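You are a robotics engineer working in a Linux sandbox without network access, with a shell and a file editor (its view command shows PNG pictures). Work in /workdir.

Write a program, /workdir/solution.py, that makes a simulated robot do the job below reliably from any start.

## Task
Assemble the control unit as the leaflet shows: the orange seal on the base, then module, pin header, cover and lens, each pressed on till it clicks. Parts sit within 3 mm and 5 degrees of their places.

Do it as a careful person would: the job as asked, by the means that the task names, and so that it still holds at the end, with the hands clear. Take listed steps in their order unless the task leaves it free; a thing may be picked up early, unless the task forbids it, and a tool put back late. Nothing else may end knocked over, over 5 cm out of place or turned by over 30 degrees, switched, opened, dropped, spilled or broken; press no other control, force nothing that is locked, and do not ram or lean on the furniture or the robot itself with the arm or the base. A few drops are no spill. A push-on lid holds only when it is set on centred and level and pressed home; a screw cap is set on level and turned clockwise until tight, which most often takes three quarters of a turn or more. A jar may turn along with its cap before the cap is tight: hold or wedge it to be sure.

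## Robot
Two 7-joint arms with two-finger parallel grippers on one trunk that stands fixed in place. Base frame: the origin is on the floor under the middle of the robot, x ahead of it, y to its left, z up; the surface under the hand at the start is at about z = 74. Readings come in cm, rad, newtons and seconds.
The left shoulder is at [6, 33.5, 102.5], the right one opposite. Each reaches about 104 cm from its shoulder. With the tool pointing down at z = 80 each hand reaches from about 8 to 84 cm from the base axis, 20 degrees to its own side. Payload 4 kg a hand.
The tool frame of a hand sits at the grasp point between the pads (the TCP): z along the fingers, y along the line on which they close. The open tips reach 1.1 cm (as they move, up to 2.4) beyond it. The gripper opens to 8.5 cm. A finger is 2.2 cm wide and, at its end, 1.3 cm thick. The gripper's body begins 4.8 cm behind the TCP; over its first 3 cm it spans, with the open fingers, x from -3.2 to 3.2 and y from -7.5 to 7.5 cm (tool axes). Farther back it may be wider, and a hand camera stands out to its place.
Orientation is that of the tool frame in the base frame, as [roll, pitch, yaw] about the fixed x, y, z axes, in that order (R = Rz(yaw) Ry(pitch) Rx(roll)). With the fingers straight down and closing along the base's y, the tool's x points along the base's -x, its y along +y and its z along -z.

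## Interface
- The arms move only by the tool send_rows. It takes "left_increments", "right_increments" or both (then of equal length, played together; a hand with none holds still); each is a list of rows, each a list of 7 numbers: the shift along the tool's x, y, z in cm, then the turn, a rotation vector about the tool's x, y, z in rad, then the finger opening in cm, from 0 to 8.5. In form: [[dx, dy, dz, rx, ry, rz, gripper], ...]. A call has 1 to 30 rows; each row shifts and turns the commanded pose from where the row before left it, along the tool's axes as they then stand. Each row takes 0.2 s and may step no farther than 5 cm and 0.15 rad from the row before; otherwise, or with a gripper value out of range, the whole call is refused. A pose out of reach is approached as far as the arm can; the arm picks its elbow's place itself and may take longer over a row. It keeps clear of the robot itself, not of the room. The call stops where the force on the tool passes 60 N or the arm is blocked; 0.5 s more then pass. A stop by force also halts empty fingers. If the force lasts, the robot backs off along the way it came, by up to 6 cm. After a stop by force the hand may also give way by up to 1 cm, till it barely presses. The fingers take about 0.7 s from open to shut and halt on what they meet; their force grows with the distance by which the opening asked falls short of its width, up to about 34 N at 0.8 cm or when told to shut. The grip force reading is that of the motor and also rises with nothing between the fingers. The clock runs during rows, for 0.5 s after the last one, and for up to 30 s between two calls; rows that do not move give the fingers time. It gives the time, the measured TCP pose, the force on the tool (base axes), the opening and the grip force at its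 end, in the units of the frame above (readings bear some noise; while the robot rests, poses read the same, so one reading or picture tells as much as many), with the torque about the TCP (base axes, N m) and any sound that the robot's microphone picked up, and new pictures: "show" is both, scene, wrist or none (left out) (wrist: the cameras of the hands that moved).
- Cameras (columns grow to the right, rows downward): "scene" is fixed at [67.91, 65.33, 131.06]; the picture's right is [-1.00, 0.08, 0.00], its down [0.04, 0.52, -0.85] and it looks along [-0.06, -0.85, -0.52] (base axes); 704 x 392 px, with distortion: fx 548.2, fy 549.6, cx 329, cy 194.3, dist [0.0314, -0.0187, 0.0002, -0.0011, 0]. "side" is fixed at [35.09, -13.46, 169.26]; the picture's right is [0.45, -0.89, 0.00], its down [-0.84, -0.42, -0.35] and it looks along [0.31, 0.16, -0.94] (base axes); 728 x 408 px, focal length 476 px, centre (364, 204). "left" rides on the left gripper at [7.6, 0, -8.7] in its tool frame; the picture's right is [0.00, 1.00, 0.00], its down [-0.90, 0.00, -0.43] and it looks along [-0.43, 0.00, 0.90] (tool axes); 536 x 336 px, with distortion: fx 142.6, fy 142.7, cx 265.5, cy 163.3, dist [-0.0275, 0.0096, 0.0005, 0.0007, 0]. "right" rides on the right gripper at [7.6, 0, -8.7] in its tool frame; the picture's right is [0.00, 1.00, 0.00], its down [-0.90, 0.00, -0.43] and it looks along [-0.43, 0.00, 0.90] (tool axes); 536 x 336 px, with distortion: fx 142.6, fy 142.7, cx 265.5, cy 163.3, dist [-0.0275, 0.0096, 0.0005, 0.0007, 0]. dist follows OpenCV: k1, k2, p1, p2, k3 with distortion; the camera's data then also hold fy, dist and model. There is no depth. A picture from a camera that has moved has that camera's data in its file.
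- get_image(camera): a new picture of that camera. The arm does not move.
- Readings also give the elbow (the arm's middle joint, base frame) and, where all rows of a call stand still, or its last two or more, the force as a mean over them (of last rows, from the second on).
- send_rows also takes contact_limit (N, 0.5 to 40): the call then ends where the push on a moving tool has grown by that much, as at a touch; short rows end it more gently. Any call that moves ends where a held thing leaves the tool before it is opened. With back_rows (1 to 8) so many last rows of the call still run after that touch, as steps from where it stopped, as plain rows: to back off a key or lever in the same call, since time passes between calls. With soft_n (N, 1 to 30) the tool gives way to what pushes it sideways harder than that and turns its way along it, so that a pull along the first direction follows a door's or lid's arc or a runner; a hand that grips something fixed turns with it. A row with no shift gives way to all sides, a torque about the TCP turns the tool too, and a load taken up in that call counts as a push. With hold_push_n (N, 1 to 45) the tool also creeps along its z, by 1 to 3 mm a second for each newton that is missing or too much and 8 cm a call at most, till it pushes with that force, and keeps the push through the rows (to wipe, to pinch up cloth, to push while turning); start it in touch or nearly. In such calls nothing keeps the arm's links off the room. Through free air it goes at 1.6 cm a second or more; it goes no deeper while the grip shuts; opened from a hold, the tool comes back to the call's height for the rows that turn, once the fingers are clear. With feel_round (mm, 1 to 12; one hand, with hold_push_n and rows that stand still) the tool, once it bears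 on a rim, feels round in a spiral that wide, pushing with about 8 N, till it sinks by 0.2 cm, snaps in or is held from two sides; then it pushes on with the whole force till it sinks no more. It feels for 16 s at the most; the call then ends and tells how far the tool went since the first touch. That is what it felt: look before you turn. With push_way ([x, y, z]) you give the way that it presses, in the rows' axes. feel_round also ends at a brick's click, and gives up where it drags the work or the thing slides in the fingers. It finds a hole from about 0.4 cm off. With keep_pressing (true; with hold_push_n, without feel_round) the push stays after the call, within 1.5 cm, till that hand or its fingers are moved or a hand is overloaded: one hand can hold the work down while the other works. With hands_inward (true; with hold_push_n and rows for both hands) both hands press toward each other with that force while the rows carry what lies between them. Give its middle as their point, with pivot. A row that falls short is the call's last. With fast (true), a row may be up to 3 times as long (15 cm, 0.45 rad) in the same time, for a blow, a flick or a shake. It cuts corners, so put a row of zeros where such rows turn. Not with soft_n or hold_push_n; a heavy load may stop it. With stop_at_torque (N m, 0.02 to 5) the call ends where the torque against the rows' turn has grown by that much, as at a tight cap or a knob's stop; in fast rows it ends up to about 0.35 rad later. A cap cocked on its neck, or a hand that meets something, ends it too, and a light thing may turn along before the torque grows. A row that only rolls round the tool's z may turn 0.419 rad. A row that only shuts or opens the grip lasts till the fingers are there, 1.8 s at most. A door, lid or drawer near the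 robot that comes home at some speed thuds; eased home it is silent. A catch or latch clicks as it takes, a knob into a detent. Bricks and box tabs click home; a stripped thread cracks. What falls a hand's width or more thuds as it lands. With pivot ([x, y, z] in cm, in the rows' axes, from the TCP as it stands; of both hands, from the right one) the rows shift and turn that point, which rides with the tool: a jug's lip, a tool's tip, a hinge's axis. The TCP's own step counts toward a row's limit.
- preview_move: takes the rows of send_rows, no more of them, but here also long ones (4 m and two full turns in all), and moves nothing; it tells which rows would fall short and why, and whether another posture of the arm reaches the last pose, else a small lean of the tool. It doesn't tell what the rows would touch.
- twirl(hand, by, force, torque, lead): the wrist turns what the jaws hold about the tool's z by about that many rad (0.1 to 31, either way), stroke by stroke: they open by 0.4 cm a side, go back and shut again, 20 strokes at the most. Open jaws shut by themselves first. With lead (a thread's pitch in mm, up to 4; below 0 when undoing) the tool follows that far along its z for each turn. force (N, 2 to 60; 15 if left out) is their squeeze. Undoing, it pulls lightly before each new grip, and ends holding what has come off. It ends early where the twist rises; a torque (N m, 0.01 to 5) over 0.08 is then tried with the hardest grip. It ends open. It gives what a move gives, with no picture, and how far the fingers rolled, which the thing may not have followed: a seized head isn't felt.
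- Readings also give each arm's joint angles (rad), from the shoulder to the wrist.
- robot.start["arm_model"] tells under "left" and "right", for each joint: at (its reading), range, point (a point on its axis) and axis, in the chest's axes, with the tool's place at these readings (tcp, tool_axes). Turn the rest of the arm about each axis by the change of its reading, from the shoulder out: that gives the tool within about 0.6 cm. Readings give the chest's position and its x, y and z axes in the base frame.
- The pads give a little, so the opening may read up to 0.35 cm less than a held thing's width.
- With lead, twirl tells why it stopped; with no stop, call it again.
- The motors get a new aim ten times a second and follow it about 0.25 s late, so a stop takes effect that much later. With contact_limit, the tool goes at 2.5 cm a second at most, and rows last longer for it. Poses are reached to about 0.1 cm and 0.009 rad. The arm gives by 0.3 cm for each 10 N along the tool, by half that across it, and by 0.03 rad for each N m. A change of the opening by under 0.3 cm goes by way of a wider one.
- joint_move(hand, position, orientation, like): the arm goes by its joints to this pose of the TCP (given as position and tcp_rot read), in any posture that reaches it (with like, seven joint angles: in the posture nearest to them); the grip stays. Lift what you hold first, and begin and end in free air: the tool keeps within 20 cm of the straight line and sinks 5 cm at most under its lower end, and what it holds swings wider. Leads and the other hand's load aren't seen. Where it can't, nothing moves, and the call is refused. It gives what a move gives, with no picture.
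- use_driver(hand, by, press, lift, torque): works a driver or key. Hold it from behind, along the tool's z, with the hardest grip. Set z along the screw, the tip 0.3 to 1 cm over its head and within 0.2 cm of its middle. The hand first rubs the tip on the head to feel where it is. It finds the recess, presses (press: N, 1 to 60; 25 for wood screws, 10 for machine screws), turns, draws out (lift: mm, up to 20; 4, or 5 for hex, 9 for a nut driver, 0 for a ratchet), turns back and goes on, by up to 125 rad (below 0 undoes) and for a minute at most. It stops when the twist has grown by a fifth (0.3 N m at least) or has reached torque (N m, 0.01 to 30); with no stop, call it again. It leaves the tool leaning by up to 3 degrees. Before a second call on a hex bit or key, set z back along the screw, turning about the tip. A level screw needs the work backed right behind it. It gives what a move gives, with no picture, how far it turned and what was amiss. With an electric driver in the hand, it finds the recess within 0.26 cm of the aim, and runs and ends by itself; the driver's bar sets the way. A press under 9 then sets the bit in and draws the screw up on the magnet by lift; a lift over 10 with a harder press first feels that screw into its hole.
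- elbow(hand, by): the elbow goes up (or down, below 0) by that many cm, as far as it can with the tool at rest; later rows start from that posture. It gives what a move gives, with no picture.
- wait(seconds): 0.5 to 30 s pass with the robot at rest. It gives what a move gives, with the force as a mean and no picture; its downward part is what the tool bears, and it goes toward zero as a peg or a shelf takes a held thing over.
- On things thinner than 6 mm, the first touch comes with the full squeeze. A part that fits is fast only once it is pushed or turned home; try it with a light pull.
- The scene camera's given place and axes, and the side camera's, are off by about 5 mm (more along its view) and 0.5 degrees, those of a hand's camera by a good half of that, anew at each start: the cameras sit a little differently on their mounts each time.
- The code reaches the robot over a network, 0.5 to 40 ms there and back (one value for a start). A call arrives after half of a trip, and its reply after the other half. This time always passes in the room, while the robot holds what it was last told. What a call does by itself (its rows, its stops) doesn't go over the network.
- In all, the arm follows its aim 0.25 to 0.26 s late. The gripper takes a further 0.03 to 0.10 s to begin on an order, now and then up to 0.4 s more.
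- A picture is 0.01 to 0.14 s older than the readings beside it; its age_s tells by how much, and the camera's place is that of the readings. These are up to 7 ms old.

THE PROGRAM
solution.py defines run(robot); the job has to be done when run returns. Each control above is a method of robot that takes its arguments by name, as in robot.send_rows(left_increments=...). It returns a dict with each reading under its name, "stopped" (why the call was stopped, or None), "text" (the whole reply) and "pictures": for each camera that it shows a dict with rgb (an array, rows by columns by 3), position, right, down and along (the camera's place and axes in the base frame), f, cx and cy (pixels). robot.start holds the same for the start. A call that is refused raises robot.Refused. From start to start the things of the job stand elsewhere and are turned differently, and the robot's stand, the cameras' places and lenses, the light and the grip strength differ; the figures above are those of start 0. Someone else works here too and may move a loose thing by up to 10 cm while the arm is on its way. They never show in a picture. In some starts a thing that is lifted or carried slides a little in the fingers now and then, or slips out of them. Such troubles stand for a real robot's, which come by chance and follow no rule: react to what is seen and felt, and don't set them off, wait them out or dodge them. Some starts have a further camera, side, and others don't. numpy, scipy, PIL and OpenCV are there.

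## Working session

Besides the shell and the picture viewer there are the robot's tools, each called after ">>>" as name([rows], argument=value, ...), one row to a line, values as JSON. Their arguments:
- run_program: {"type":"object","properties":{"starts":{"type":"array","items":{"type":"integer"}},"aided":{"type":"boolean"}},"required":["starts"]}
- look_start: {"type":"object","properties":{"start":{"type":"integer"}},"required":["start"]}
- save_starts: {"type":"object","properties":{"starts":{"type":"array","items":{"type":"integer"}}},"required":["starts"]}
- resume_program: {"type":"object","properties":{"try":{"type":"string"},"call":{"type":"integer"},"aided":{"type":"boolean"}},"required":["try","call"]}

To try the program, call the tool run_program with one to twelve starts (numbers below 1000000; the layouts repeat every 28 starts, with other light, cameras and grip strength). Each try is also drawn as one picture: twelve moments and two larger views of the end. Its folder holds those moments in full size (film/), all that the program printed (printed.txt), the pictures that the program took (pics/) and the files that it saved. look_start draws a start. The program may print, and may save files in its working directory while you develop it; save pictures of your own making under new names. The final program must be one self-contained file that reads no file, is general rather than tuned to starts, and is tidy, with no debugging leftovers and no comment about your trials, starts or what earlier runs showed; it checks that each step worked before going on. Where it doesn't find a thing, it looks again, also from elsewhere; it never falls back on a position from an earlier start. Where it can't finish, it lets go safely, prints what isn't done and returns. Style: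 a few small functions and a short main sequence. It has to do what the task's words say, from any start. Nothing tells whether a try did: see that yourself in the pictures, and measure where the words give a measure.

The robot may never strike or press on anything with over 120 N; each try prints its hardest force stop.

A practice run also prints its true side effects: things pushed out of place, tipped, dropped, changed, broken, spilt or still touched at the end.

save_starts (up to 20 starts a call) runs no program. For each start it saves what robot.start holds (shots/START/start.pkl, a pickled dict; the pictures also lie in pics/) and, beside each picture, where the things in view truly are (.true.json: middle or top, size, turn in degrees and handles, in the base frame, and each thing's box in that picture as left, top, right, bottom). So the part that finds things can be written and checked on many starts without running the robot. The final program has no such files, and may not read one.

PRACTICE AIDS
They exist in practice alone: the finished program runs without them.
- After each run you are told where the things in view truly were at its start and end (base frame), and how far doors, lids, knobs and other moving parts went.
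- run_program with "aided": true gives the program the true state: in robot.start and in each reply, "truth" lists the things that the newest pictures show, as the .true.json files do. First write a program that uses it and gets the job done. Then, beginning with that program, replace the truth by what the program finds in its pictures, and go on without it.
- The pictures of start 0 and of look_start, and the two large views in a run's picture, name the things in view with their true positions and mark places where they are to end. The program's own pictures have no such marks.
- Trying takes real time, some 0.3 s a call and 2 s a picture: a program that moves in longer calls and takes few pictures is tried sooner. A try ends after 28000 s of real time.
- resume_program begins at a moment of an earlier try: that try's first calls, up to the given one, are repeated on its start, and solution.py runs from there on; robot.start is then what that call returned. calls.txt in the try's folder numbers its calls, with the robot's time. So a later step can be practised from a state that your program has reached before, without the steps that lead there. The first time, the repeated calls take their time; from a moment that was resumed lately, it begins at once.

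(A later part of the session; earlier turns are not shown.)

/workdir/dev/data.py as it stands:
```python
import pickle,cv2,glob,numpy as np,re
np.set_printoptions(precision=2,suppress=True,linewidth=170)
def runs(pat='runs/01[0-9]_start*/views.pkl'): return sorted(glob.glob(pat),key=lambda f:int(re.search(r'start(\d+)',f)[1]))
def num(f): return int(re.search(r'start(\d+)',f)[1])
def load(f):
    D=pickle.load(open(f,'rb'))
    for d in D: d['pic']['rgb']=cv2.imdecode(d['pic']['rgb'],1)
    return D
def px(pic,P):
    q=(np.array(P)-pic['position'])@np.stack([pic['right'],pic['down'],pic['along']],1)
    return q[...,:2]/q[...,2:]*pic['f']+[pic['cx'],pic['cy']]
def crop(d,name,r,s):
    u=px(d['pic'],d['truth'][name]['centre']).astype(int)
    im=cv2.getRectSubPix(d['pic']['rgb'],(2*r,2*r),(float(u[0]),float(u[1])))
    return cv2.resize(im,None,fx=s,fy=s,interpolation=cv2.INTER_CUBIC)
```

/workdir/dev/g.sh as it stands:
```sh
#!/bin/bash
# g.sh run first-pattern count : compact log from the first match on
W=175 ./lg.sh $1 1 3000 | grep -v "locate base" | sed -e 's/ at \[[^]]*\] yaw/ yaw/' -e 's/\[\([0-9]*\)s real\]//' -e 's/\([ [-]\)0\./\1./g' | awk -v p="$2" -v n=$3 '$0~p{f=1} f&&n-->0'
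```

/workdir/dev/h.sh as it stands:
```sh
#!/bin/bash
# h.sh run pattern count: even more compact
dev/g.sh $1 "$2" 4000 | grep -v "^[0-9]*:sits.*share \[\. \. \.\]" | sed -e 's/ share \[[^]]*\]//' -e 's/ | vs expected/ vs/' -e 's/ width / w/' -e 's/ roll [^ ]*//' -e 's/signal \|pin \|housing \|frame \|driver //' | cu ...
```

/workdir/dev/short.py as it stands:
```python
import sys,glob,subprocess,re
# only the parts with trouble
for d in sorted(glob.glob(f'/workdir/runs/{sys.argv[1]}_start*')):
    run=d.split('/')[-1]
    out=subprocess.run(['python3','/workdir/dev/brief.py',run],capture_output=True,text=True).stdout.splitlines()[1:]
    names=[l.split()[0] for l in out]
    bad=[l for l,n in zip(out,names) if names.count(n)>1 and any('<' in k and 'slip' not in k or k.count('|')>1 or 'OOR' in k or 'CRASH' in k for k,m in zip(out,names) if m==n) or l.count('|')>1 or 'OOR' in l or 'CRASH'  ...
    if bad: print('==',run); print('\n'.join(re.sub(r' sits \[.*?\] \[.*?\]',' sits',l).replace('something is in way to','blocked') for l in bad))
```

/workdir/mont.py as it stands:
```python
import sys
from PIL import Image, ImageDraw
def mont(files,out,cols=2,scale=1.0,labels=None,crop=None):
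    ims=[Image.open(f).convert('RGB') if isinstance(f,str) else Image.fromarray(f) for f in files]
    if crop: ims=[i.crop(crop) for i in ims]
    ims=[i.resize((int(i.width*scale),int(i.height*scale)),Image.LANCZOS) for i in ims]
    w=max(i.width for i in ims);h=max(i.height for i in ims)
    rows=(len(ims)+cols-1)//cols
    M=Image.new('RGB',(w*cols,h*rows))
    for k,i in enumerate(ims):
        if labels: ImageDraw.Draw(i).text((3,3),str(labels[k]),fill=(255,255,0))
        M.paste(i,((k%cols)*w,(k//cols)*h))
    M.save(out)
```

>>> run_program(starts=[108008,875015,18018,29019,31001,75005,86006,42002,53003,64004,97007,999999], aided=true)

```text
start 108008: the program ran to its end; ended at 560 s after 390 calls; force stops 0; side effects: none; picture: runs/034_start108008/film.png
truly, at the start (base frame, cm): housing base middle [65.7, -7.7, 74.7], turned 5.0 degrees; frame seal middle [62.3, -17.2, 74.2], turned -157.0 degrees; driver module middle [72.1, 12.0, 75.4], turned 32.0 degrees; pin header middle [76.2, 0.1, 75.8], turned -173.0 degrees; housing cover middle [51.0, -2.4, 75.5], turned -140.0 degrees; signal lens middle [62.7, -34.9, 74.8], turned -161.0 degrees; seal rest middle [56.5, 8.0, 74.5], turned -90.0 degrees; header stand middle [68.9, 12.3, 74.6], turned -109.0 degrees; lens stand middle [69.5, -29.0, 74.6], turned -90.0 degrees
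truly, at the end (base frame, cm): housing base middle [65.7, -7.9, 74.7], turned 4.0 degrees; frame seal middle [65.7, -7.9, 74.7], turned -176.0 degrees; driver module middle [64.5, -8.0, 76.0], turned 4.0 degrees; pin header middle [68.4, -7.7, 76.8], turned -176.0 degrees; housing cover middle [65.7, -7.9, 76.4], turned 4.0 degrees; signal lens middle [64.2, -8.0, 78.2], turned -160.0 degrees; lens stand middle [69.5, -29.0, 74.6], turned -90.0 degrees
Trying again: the seal has slipped out of the fingers.
The control unit is assembled.

start 875015: the program ran to its end; ended at 573 s after 398 calls; force stops 0; side effects: none; picture: runs/034_start875015/film.png
truly, at the start (base frame, cm): housing base middle [57.3, -5.2, 74.7], turned 135.0 degrees; frame seal middle [48.6, 18.2, 74.2], turned -151.0 degrees; driver module middle [69.7, 19.8, 75.3], turned -13.0 degrees; pin header middle [60.2, 30.6, 75.8], turned -127.0 degrees; housing cover middle [60.5, 10.9, 75.5], turned -123.0 degrees; signal lens middle [57.3, -15.2, 74.8], turned 164.0 degrees; seal rest middle [56.5, 23.0, 74.5], turned -90.0 degrees; lens stand middle [69.5, -14.0, 74.6], turned -90.0 degrees; header stand middle [72.7, 19.3, 74.6], turned -95.0 degrees
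truly, at the end (base frame, cm): housing base middle [50.8, -9.2, 74.7], turned 101.0 degrees; frame seal middle [50.8, -9.2, 74.7], turned 101.0 degrees; driver module middle [51.0, -10.4, 76.0], turned 101.0 degrees; pin header middle [50.3, -6.5, 76.8], turned 101.0 degrees; housing cover middle [50.8, -9.2, 76.4], turned 102.0 degrees; signal lens middle [51.1, -10.7, 78.2], turned -94.0 degrees; seal rest middle [56.5, 23.0, 74.5], turned -90.0 degrees
The control unit is assembled.

start 18018: the program ran to its end; ended at 498 s after 339 calls; force stops 0; side effects: none; picture: runs/034_start18018/film.png
truly, at the start (base frame, cm): housing base middle [63.0, -12.4, 74.7], turned 151.0 degrees; frame seal middle [60.5, 22.9, 74.2], turned -171.0 degrees; driver module middle [74.3, -13.9, 74.8], turned -116.0 degrees; pin header middle [48.4, -0.1, 75.8], turned -25.0 degrees; housing cover middle [58.1, -32.2, 75.5], turned -143.0 degrees; signal lens middle [57.5, -25.1, 74.8], turned 19.0 degrees; seal rest middle [56.5, 13.0, 74.5], turned -90.0 degrees; header stand middle [68.5, 14.0, 74.6], turned -90.0 degrees; lens stand middle [69.5, -24.0, 74.6], turned -90.0 degrees
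truly, at the end (base frame, cm): housing base middle [63.0, -13.0, 74.7], turned 151.0 degrees; frame seal middle [63.0, -13.0, 74.7], turned 151.0 degrees; driver module middle [64.0, -13.6, 76.0], turned 151.0 degrees; pin header middle [60.6, -11.7, 76.8], turned -29.0 degrees; housing cover middle [63.0, -13.0, 76.4], turned 151.0 degrees; signal lens middle [64.3, -13.8, 78.2], turned 154.0 degrees
The control unit is assembled.

start 29019: the program ran to its end; ended at 512 s after 339 calls; force stops 0; side effects: none; picture: runs/034_start29019/film.png
truly, at the start (base frame, cm): housing base middle [61.0, 3.6, 74.7], turned -174.0 degrees; frame seal middle [47.7, 7.1, 74.2], turned 118.0 degrees; driver module middle [46.8, 29.6, 74.8], turned -44.0 degrees; pin header middle [69.2, 39.5, 75.8], turned -53.0 degrees; housing cover middle [59.3, -7.0, 75.5], turned 95.0 degrees; signal lens middle [64.1, 15.5, 74.8], turned -63.0 degrees; seal rest middle [56.5, 28.0, 74.5], turned -90.0 degrees; header stand middle [68.5, 29.0, 74.6], turned -90.0 degrees; lens stand middle [69.5, -9.0, 74.6], turned -90.0 degrees
truly, at the end (base frame, cm): housing base middle [61.5, 3.9, 74.7], turned -174.0 degrees; frame seal middle [61.6, 3.9, 74.7], turned 6.0 degrees; driver module middle [62.7, 4.0, 76.0], turned -173.0 degrees; pin header middle [58.8, 3.6, 76.8], turned 7.0 degrees; housing cover middle [61.5, 3.9, 76.4], turned -173.0 degrees; signal lens middle [63.0, 4.1, 78.2], turned 104.0 degrees; seal rest middle [56.5, 28.0, 74.5], turned -90.0 degrees; brass stem middle [68.5, -80.5, 77.3], turned -90.0 degrees; header stand middle [68.5, 29.0, 74.6], turned -90.0 degrees; brass stem middle [68.5, -85.5, 77.3], turned -90.0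 degrees; stem stand middle [65.5, -88.0, 74.9], turned -90.0 degrees
The control unit is assembled.

start 31001: the program ran to its end; ended at 796 s after 517 calls; force stops 0; side effects: none; picture: runs/034_start31001/film.png
truly, at the start (base frame, cm): housing base middle [49.5, -6.7, 74.7], turned -93.0 degrees; frame seal middle [65.2, 20.4, 74.9], turned 131.0 degrees; driver module middle [64.3, -0.2, 74.8], turned 85.0 degrees; pin header middle [73.3, -5.3, 75.8], turned 83.0 degrees; housing cover middle [55.4, -29.9, 75.5], turned -94.0 degrees; signal lens middle [59.7, -1.7, 74.8], turned 159.0 degrees; seal rest middle [56.5, 18.0, 74.5], turned -90.0 degrees; lens stand middle [69.5, -19.0, 74.6], turned -90.0 degrees; header stand middle [71.0, 16.5, 74.6], turned -81.0 degrees
truly, at the end (base frame, cm): housing base middle [50.0, -6.4, 74.7], turned -90.0 degrees; frame seal middle [49.9, -6.4, 74.7], turned 90.0 degrees; driver module middle [50.0, -5.2, 76.0], turned -89.0 degrees; pin header middle [50.0, -9.1, 76.8], turned -91.0 degrees; housing cover middle [50.0, -6.4, 76.4], turned -91.0 degrees; signal lens middle [50.0, -4.9, 78.2], turned 36.0 degrees; seal rest middle [56.5, 18.0, 74.5], turned -90.0 degrees
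Trying again: the seal has slipped out of the fingers.
The control unit is assembled.

start 75005: the program ran to its end; ended at 523 s after 337 calls; force stops 0; side effects: none; picture: runs/034_start75005/film.png
truly, at the start (base frame, cm): housing base middle [53.3, -9.3, 74.7], turned -107.0 degrees; frame seal middle [58.8, 5.5, 74.2], turned 145.0 degrees; driver module middle [78.4, -4.0, 74.8], turned -114.0 degrees; pin header middle [67.8, 30.3, 75.8], turned -161.0 degrees; housing cover middle [66.3, -15.6, 75.5], turned -100.0 degrees; signal lens middle [70.0, 2.2, 74.8], turned 82.0 degrees; seal rest middle [61.5, 18.0, 74.5], turned -90.0 degrees; header stand middle [73.5, 19.0, 74.6], turned -90.0 degrees; lens stand middle [74.5, -19.0, 74.6], turned -90.0 degrees
truly, at the end (base frame, cm): housing base middle [53.3, -8.9, 74.7], turned -108.0 degrees; frame seal middle [53.3, -9.0, 74.7], turned 72.0 degrees; driver module middle [53.7, -7.7, 76.0], turned -107.0 degrees; pin header middle [52.5, -11.5, 76.8], turned 72.0 degrees; housing cover middle [53.3, -8.9, 76.4], turned -108.0 degrees; signal lens middle [53.8, -7.5, 78.2], turned 175.0 degrees
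The control unit is assembled.

start 86006: the program ran to its end; ended at 610 s after 399 calls; force stops 0; side effects: none; picture: runs/034_start86006/film.png
truly, at the start (base frame, cm): housing base middle [70.1, 2.5, 74.7], turned 1.0 degrees; frame seal middle [54.5, 6.8, 74.2], turned 84.0 degrees; driver module middle [61.5, 35.4, 74.8], turned 70.0 degrees; pin header middle [54.7, 38.2, 75.8], turned 0.0 degrees; housing cover middle [57.1, -6.8, 75.5], turned 142.0 degrees; signal lens middle [66.5, -19.9, 74.8], turned 163.0 degrees; seal rest middle [61.5, 23.0, 74.5], turned -90.0 degrees; lens stand middle [74.5, -14.0, 74.6], turned -90.0 degrees; header stand middle [73.5, 24.0, 74.6], turned -90.0 degrees
truly, at the end (base frame, cm): housing base middle [70.2, 2.7, 74.7], turned 2.0 degrees; frame seal middle [70.2, 2.7, 74.7], turned -178.0 degrees; driver module middle [69.0, 2.6, 76.0], turned 2.0 degrees; pin header middle [72.9, 2.7, 76.8], turned 2.0 degrees; housing cover middle [70.2, 2.7, 76.4], turned 1.0 degrees; signal lens middle [68.7, 2.6, 78.2], turned -14.0 degrees; seal rest middle [61.5, 23.0, 74.5], turned -90.0 degrees
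The control unit is assembled.

start 42002: the program ran to its end; ended at 586 s after 386 calls; force stops 0; side effects: none; picture: runs/034_start42002/film.png
truly, at the start (base frame, cm): housing base middle [48.8, 6.2, 74.7], turned 42.0 degrees; frame seal middle [67.8, 26.2, 74.5], turned 86.0 degrees; driver module middle [65.3, 16.2, 75.0], turned -89.0 degrees; pin header middle [53.9, -9.1, 75.8], turned -119.0 degrees; housing cover middle [67.6, -30.9, 75.5], turned 52.0 degrees; signal lens middle [66.3, -12.0, 74.8], turned -106.0 degrees; seal rest middle [51.5, 18.0, 74.5], turned -90.0 degrees; header stand middle [62.1, 24.3, 74.6], turned -81.0 degrees; lens stand middle [64.5, -19.0, 74.6], turned -90.0 degrees; control unit leaflet middle [86.6, -11.4, 87.3], turned -95.0 degrees
truly, at the end (base frame, cm): housing base middle [48.9, 6.3, 74.7], turned 42.0 degrees; frame seal middle [48.9, 6.4, 74.7], turned -138.0 degrees; driver module middle [48.0, 5.5, 76.0], turned 42.0 degrees; pin header middle [50.9, 8.1, 76.8], turned -138.0 degrees; housing cover middle [48.9, 6.3, 76.4], turned 42.0 degrees; signal lens middle [47.8, 5.3, 78.2], turned -81.0 degrees; header stand middle [62.1, 24.3, 74.6], turned -81.0 degrees; seal rest middle [51.5, 18.0, 74.5], turned -90.0 degrees
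The control unit is assembled.

start 53003: the program ran to its end; ended at 856 s after 556 calls; force stops 0; side effects: none; picture: runs/034_start53003/film.png
truly, at the start (base frame, cm): housing base middle [47.0, -24.6, 74.7], turned 177.0 degrees; frame seal middle [48.0, 12.0, 75.0], turned 78.0 degrees; driver module middle [71.0, 22.4, 74.8], turned 53.0 degrees; pin header middle [60.6, -15.7, 75.8], turned 46.0 degrees; housing cover middle [44.8, -11.9, 75.5], turned 147.0 degrees; signal lens middle [66.6, -2.5, 74.8], turned 168.0 degrees; seal rest middle [51.5, 13.0, 74.5], turned -90.0 degrees; header stand middle [63.5, 14.0, 74.6], turned -90.0 degrees; lens stand middle [64.5, -24.0, 74.6], turned -90.0 degrees; control unit leaflet middle [90.8, -8.3, 87.3], turned -85.0 degrees
truly, at the end (base frame, cm): housing base middle [52.4, -21.6, 74.7], turned 178.0 degrees; frame seal middle [52.5, -21.6, 74.7], turned -2.0 degrees; driver module middle [53.6, -21.7, 76.0], turned 178.0 degrees; pin header middle [49.7, -21.5, 76.8], turned -2.0 degrees; housing cover middle [52.4, -21.6, 76.4], turned 178.0 degrees; signal lens middle [53.9, -21.7, 78.2], turned -45.0 degrees; lens stand middle [64.5, -24.0, 74.6], turned -90.0 degrees
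Trying again: the seal has slipped out of the fingers.
Trying again: the lens has slipped out of the fingers.
The control unit is assembled.

start 64004: the program ran to its end; ended at 742 s after 495 calls; force stops 0; side effects: none; picture: runs/034_start64004/film.png
truly, at the start (base frame, cm): housing base middle [61.6, -21.9, 74.7], turned -86.0 degrees; frame seal middle [54.2, 2.2, 74.2], turned -43.0 degrees; driver module middle [47.7, 23.7, 75.2], turned 134.0 degrees; pin header middle [66.1, 15.9, 76.4], turned -87.0 degrees; housing cover middle [67.8, -0.9, 75.5], turned 33.0 degrees; signal lens middle [64.2, -10.6, 74.8], turned -60.0 degrees; seal rest middle [52.4, 25.3, 74.5], turned -121.0 degrees; header stand middle [68.3, 14.8, 74.6], turned -121.0 degrees; lens stand middle [69.5, -14.0, 74.6], turned -90.0 degrees
truly, at the end (base frame, cm): housing base middle [61.3, -22.3, 74.7], turned -86.0 degrees; frame seal middle [61.3, -22.3, 74.7], turned 94.0 degrees; driver module middle [61.2, -21.1, 76.0], turned -85.0 degrees; pin header middle [61.5, -24.9, 76.8], turned -85.0 degrees; housing cover middle [61.3, -22.3, 76.4], turned -86.0 degrees; signal lens middle [61.2, -20.8, 78.2], turned -141.0 degrees; seal rest middle [52.4, 25.3, 74.5], turned -120.0 degrees
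Trying again: the seal has slipped out of the fingers.
Trying again: the seal has slipped out of the fingers.
Trying again: the seal has slipped out of the fingers.
The control unit is assembled.

start 97007: the program ran to its end; ended at 566 s after 375 calls; force stops 0; side effects: none; picture: runs/034_start97007/film.png
truly, at the start (base frame, cm): housing base middle [57.3, -5.2, 74.7], turned 135.0 degrees; frame seal middle [48.6, 18.2, 74.2], turned -151.0 degrees; driver module middle [69.7, 19.8, 75.3], turned -13.0 degrees; pin header middle [60.2, 30.6, 75.8], turned -127.0 degrees; housing cover middle [60.5, 10.9, 75.5], turned -123.0 degrees; signal lens middle [57.3, -15.2, 74.8], turned 164.0 degrees; seal rest middle [56.5, 23.0, 74.5], turned -90.0 degrees; header stand middle [72.7, 19.4, 74.6], turned -95.0 degrees; lens stand middle [69.5, -14.0, 74.6], turned -90.0 degrees
truly, at the end (base frame, cm): housing base middle [57.1, -5.3, 74.7], turned 137.0 degrees; frame seal middle [57.1, -5.3, 74.7], turned 137.0 degrees; driver module middle [58.0, -6.1, 76.0], turned 137.0 degrees; pin header middle [55.1, -3.4, 76.8], turned 137.0 degrees; housing cover middle [57.1, -5.3, 76.4], turned 137.0 degrees; signal lens middle [58.2, -6.3, 78.2], turned -60.0 degrees; seal rest middle [56.5, 23.0, 74.5], turned -90.0 degrees; brass stem middle [68.5, -85.5, 77.3], turned -90.0 degrees
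Trying again: the seal has slipped out of the fingers.
The control unit is assembled.

start 999999: the program ran to its end; ended at 545 s after 357 calls; force stops 0; side effects: none; picture: runs/034_start999999/film.png
truly, at the start (base frame, cm): housing base middle [54.6, 8.3, 74.7], turned -11.0 degrees; frame seal middle [69.1, 2.8, 74.2], turned -127.0 degrees; driver module middle [49.3, 18.9, 74.8], turned -135.0 degrees; pin header middle [61.4, -6.9, 75.8], turned 123.0 degrees; housing cover middle [51.4, -18.8, 75.5], turned 37.0 degrees; signal lens middle [59.6, -1.1, 74.8], turned 87.0 degrees; seal rest middle [56.5, 18.0, 74.5], turned -90.0 degrees; header stand middle [68.5, 19.0, 74.6], turned -90.0 degrees; lens stand middle [69.5, -19.0, 74.6], turned -90.0 degrees; control unit leaflet middle [88.9, 6.2, 87.3], turned -87.0 degrees
truly, at the end (base frame, cm): housing base middle [55.0, 8.2, 74.7], turned -11.0 degrees; frame seal middle [55.0, 8.1, 74.7], turned 169.0 degrees; driver module middle [53.8, 8.4, 76.0], turned -12.0 degrees; pin header middle [57.7, 7.6, 76.8], turned 169.0 degrees; housing cover middle [55.0, 8.2, 76.4], turned -12.0 degrees; signal lens middle [53.6, 8.5, 78.2], turned 61.0 degrees; seal rest middle [56.5, 18.0, 74.5], turned -90.0 degrees
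The control unit is assembled.
```

```bash
cd /workdir; for s in 875015 53003; do grep -a -B3 -A1 "moved housing base" runs/034_start$s/log.txt | sed 's/  */ /g' | cut -c1-130 | head -12; echo; done; python3 dev/short.py 034
```

```text
 > left 63s [64.09 1. 76.4 ] stopped in row 16 (left hand): touch
felt left [64. 1. 74.] 74.008 [-0.4 -0.3 1.6] [ 0.06 -0.03 -0. ]
 moved housing base [57.3, -5.2, 74.7] -> [50.4, -9.7, 74.7] 101.0 0
locate base l #9 at [54.18 -7.35 74.76] yaw 169 tilt 0.0 share [-0. -0. -0.] | err [3.78 2.35 0.05] yaw 68 true tilt 0

 > left 60s [58.06 0.05 76.39] stopped in row 17 (left hand): touch
felt left [58. 0. 74.] 73.995 [-0.1 0.1 0.3] [-0.14 0.05 0. ]
locate base l #9 at [ 47.06 -24.72 74.75] yaw 177 tilt 0.0 share [0.75 0.77 0.84] | err [ 0.06 -0.12 0.04] yaw -0 true tilt 0
 moved housing base [47.0, -24.6, 74.7] -> [52.6, -21.1, 74.7] 179.0 0
locate base r #12 at [ 50.71 -21.27 74.75] yaw 1 tilt 0.0 share [0. 0. 0.] | err [-1.89 -0.17 0.04] yaw -178 true tilt 0

== 034_start29019
lens c.11 l w1.3 L0/0 | -2,0 s1 t1 y8 p4 | -2,-1 s1 t1 y9 SNAP p1
== 034_start31001
lens c.75 r w1.3 L37/6 | -1,0 s1 t77 y-9 p4 | -1,0 s0 t78 y-9 p4 sits p3 p-0
lens c.56 l w1.3 L81/6 | 1,1 s1 t6 y1 p2 sits SNAP p2
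== 034_start53003
lens c.11 r w1.3 L0/0 <lens slip>
lens c6.30 r w1.3 L25/65 RELAY p0
lens c1.62 l w1.3 L15/70 | 0,2 s0 t5 y-10 p1 | 0,0 s0 t5 y-9 p1 sits SNAP p2
== 034_start64004
seal c.11 r w5.8 L0/0 <seal slip>
seal c.38 r w5.8 L16/6 | 2,-0 s4 t2 y1 p4 | 2,-1 s3 t1 y0 <seal slip> sits
seal c1.16 r w5.8 L5/0 <seal slip>
seal c1.07 r w5.8 L11/0 | -0,-1 s-1 t1 y0 p1 sits
== 034_start875015
lens c.11 r w1.3 L0/0 | -1,-2 s1 t5 y14 p6 | -1,-2 s-1 t4 y-15 SNAP p1
```

```bash
cd /workdir && W=150 dev/h.sh 034_start31001 'lens' 14 2>/dev/null; grep -a "^locate  *lens" runs/034_start31001/log.txt | cut -c1-110; W=150 dev/h.sh 034_start875015 'lens\|pushed' 40 2>/dev/null | tail -9
```

```text
30: moved lens [59.7, -1.7, 74.8] -> [55.9, -7.4, 74.8] 146.0 118
32: truly off [-.01 .04] slid .05 tilt 0 yaw 1
33: > left 360s [49.69 -5.48 78.17] heard: snap
34: pushed [.01 .08 .01] 2.9 1 None
35: moved module [49.7, -5.6, 77.2] -> [49.8, -5.5, 76.0] -93.0 0
36:locate header r #42 yaw 82 tilt .7 | err [.13 .08 .05] yaw -1 true tilt 0
37:PLAN header cost .31 right w1.4 hold [. .3 4.55] lean 12/12 direct True 
38:hover header r #43 yaw 82 tilt .6 | err [.13 .09 .] yaw -1 true tilt 0
39: took 1.42 [-.02 -.02 -.03] [-.3 .5 .1] 19.1
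41: truly off [-. .14] slid -.02 tilt 0 yaw -1
42: > right 433s [49.99 -9.33 79.65] heard: snap | row 4: touch
43: pushed [.01 .01 .02] 1.0 1 row 4: touch
44: moved header [49.8, -9.4, 78.1] -> [49.8, -9.3, 76.8] -94.0 0
45:locate cover r #48 yaw -95 tilt .5 | err [.05 .04 .] yaw -1 true tilt 0
locate  lens   r #54 at [55.89 -7.33 74.61] yaw 12 tilt 43.3 share [0.84 0.88 0.89] | err [-0.    0.04 -0.15] 
locate  lens   r #65 at [50.12 -5.11 78.29] yaw 49 tilt 86.7 share [0.82 0.86 0.84] | err [ 0.13  0.14 -0.2 ] 
50:PLAN lens cost .11 right w1.3 hold [. . 3.09] lean 0/0 direct True 
51:hover lens r #52 yaw 1 tilt .0 | err [.15 .02 .04] yaw -13 true tilt 0
52: took 1.35 [.07 -.07 .02] [-.4 -.2 -.8] 23.3
54: truly off [-.14 -.19] slid .06 tilt 5 yaw 14
55: > right 544s [50.96 -10.43 80.93] row 4: touch
56: pushed [-.01 -.03 -.59] 1.8 1 row 4: touch
58: truly off [-.14 -.19] slid -.06 tilt 4 yaw -15
59: > right 562s [51.02 -10.46 80.43] heard: snap | row 5: touch
60: pushed [-.02 .01 -.09] .2 2 row 5: touch
```

```bash
cd /workdir && sed -n 1,40p dev/vis.py | cut -c1-200; grep -ah "^locate  *lens" runs/0{16,21,23,24,26,27,29,32,34}_*/log.txt | grep -a "share \[0.[5-9]" | sed 's/.* tilt \([0-9.]*\) share.*true tilt \([0-9]*\)/\2 \1/' | awk '{k=int(($1+5)/10)*10; n[k]++; d=$2-$1; if (d>12||d<-12) b[k]=b[k]" "int($2)} END{for(k in n) print k, n[k], b[k]}' | sort -n
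```

```text
import sys;sys.path.insert(0,'/workdir/dev');sys.path.insert(0,'/workdir')
from data import *
from mont import mont
import time
for _f in ('a_motion','b_models','c_vision'): exec(compile(open(f'/workdir/src/{_f}.py').read(),_f,'exec'))
NAMES={'base':'housing base','seal':'frame seal','module':'driver module','header':'pin header','cover':'housing cover','lens':'signal lens'}
HALF={'base':.74,'seal':.2,'module':.9,'header':1.77,'cover':1.48,'lens':.85}
class FH:
    def __init__(s): s.mount=np.eye(4);s.grip=WIDE
def views(f):
    D=load(f);H={'left':FH(),'right':FH()}
    for d in D:
        h=H[d['side']];h.tool=d['tool'];d['view']=hand_view(h,d['pic'])
    return D,H
def true_pose(n,t):
    T=pose(t['centre'],np.radians(t['yaw'])*UP)
    if n=='module' and t['tilt']==8: T=T@pose(turn=(0,-np.radians(8),0))
    T=T@pose((0,0,-HALF[n]))
    if t['tilt']==0: T[2,3]=t['foot_top_z'][0]
    return T
def show(patch,place,s=4):
    im=cv2.resize(patch.view.rgb[patch.box].clip(0,255).astype(np.uint8),None,fx=s,fy=s,interpolation=cv2.INTER_CUBIC);o=im.copy()
    faces,_=patch.draw(place,2)
    for i in faces:
        for c in patch.model[i][3]:
            if np.ptp(c[:,2])==0: cv2.polylines(o,[np.int32(((patch.view.project(apply(place,c))-patch.low+.5)*s-.5)*16)],True,(255,255,0),1,cv2.LINE_AA,4)
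    return np.vstack([im,o])

FLAT=[2,2,.005,.001,.001,.3]
def calib(D,H):
    out={}
    for side in H:
        ds=[d for d in D if d['tag']=='housing base' and d['side']==side]
        t=ds[-1]['truth']['housing base'];ds=[d for d in ds if d['truth']['housing base']['centre']==t['centre']]
        T=true_pose('base',t)
        if len(ds)<3 or max(np.linalg.norm(d['tool'][:2,3]-T[:2,3]) for d in ds)>12 or np.ptp([np.degrees(d['q'][6]) for d in ds])<100: H[side].ok=False;continue
        H[side].ok=True
        P,c=refine(MODELS['base'],[d['view'] for d in ds],T,FLAT,True,(3,2,1.3,1,1,1,1))
        out[side]=(P,T,c,ds)
    return out
0 109  89
80 1 
90 79  0
120 3  97 95 43
130 1  89
140 1  0
150 1  0
160 12  0 0 0 0 0 0 0 0 0 0 0 28
170 1  0
180 15  0 0 0 0 0 0 0 0 0 0 0 0 0 0 0
```

```bash
cd /workdir && for f in src/*.py; do awk -v f=${f#src/} 'length>120 && !/# DEV/ {print substr(f,1,1) NR ": " $0}' $f; done | sed 's/:  */: /'
```

```text
a88: (closed, .35, 0), (closed, 1.1, 0), (opened, .7, 0), (opened, 1.6, 0), (opened, 1.8, 1.7), (opened, 3.3, 3.5))]
a152: return [[*np.concatenate(between(a, b)).tolist(), float(self.grip)] for leg in legs for a, b in itertools.pairwise(leg)]
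a157: self.read(self.robot.send_rows(**{f"{self.side}_increments": rows[first:first + 30]}, show="none", **options))
b116: Grip(BY_SIDES @ pose((0, 2.65, 0)), .5, 5.4, (0, .4)), Grip(BY_ENDS @ pose((0, 4.15, 0)), .5, 2.4, (0, .4)))),
c139: return faces, np.float32([cv2.resize(mask, self.shape[::-1], interpolation=cv2.INTER_AREA) for mask in masks]) / 255
c159: moves = np.rint(self.view.project(centre + shifts) - self.view.project(centre[None])).clip(-500, 500).astype(int)
c189: return np.float32([np.moveaxis(np.dstack([shift, np.cross(eye + rays * depth, shift)]), -1, 0) for shift in shifts])
c215: return weighted @ slopes.reshape(6, -1).T, weighted @ error.ravel(), [np.log1p(size).sum(), np.log1p(bare).sum()]
c241: strayed = between(frame, place @ inverse(belief.place) @ frame) + between(np.eye(4), hand.mount if calibrate else np.eye(4))
d22: self.beyond = np.zeros(GRID.shape[:2])          # how far each cell lies beyond the usable bench, or within (< 0)
d151: places = search(model, views, resting(model, point, turn, headings), NEARBY[NEARBY[:, 2] == 0] if flat else NEARBY)
d162: for way in np.linspace(0, 2 * np.pi / part.symmetry, 1 + int(12 * np.sin(tilt) / part.symmetry), endpoint=False)]
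d205: views = glance(bench, viewer, point, attempt) if holding else look_round(bench, viewer, point, .2 * (attempt % 3))
e27: face = np.stack(np.meshgrid(np.linspace(-.5, .5, 45) * grip.length, 0, np.linspace(*grip.heights, 12)), -1).reshape(-1, 3)
e30: for lean, along, lift in itertools.product(LEANS, np.linspace(-reach, reach, 7), (-.5, -.25, 0, .3, .7)[2 * direct:]):
e32: tip = max(height + min(1.1 * abs(np.sin(lean)), (half + along * np.sign(lean)) * abs(np.tan(lean)) if half < 1 else 9)
e54: tops = np.maximum(tops, top * ((near >= contour.min(axis=0)[:2]) & (near <= contour.max(axis=0)[:2])).all(axis=-1))
e95: taking += excess(1, np.abs(place @ picks - plan.place @ plan.pick).max(axis=(-1, -2)) / 3) * (.3 if plan.taken else 1)
e98: giving = np.array([pose_costs(bench, hand, grip, goal @ tools[good], bench.base_views if direct else bench.overview) + extra
e101: found += [(total, Plan(part, hand, grip, place, picks[taking[:, i].argmin(), i], tools[i], goals[goal][0], direct))
e116: """The best plan that the arm can follow, if any. A part that may be upside down unseen is first laid on its side."""
e145: cost = hand.strain(tool) + hindrance(bench, apply(tool, fingers), views) + excess(2, bench.room[cells(ahead)]).sum()
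f47: """Go down to a pose, and beyond it, till there is a click or the push is that firm. Gives the height that is left."""
f52: if missing < 2 or hand.clicks != clicks or not hand.move(raised(goal, level), step=.1, contact_limit=min(missing, force)):
f72: plan.goal = min(part.alike(bench.base @ pose(part.seat)), key=lambda seat: np.linalg.norm(between(seat, plan.goal)[1]))
f145: place, shares = best_fit([Belief(part.model, seat, (.3, .3, .3, part.tilt / 3, part.tilt / 3, .1))], bench.base_views)
```

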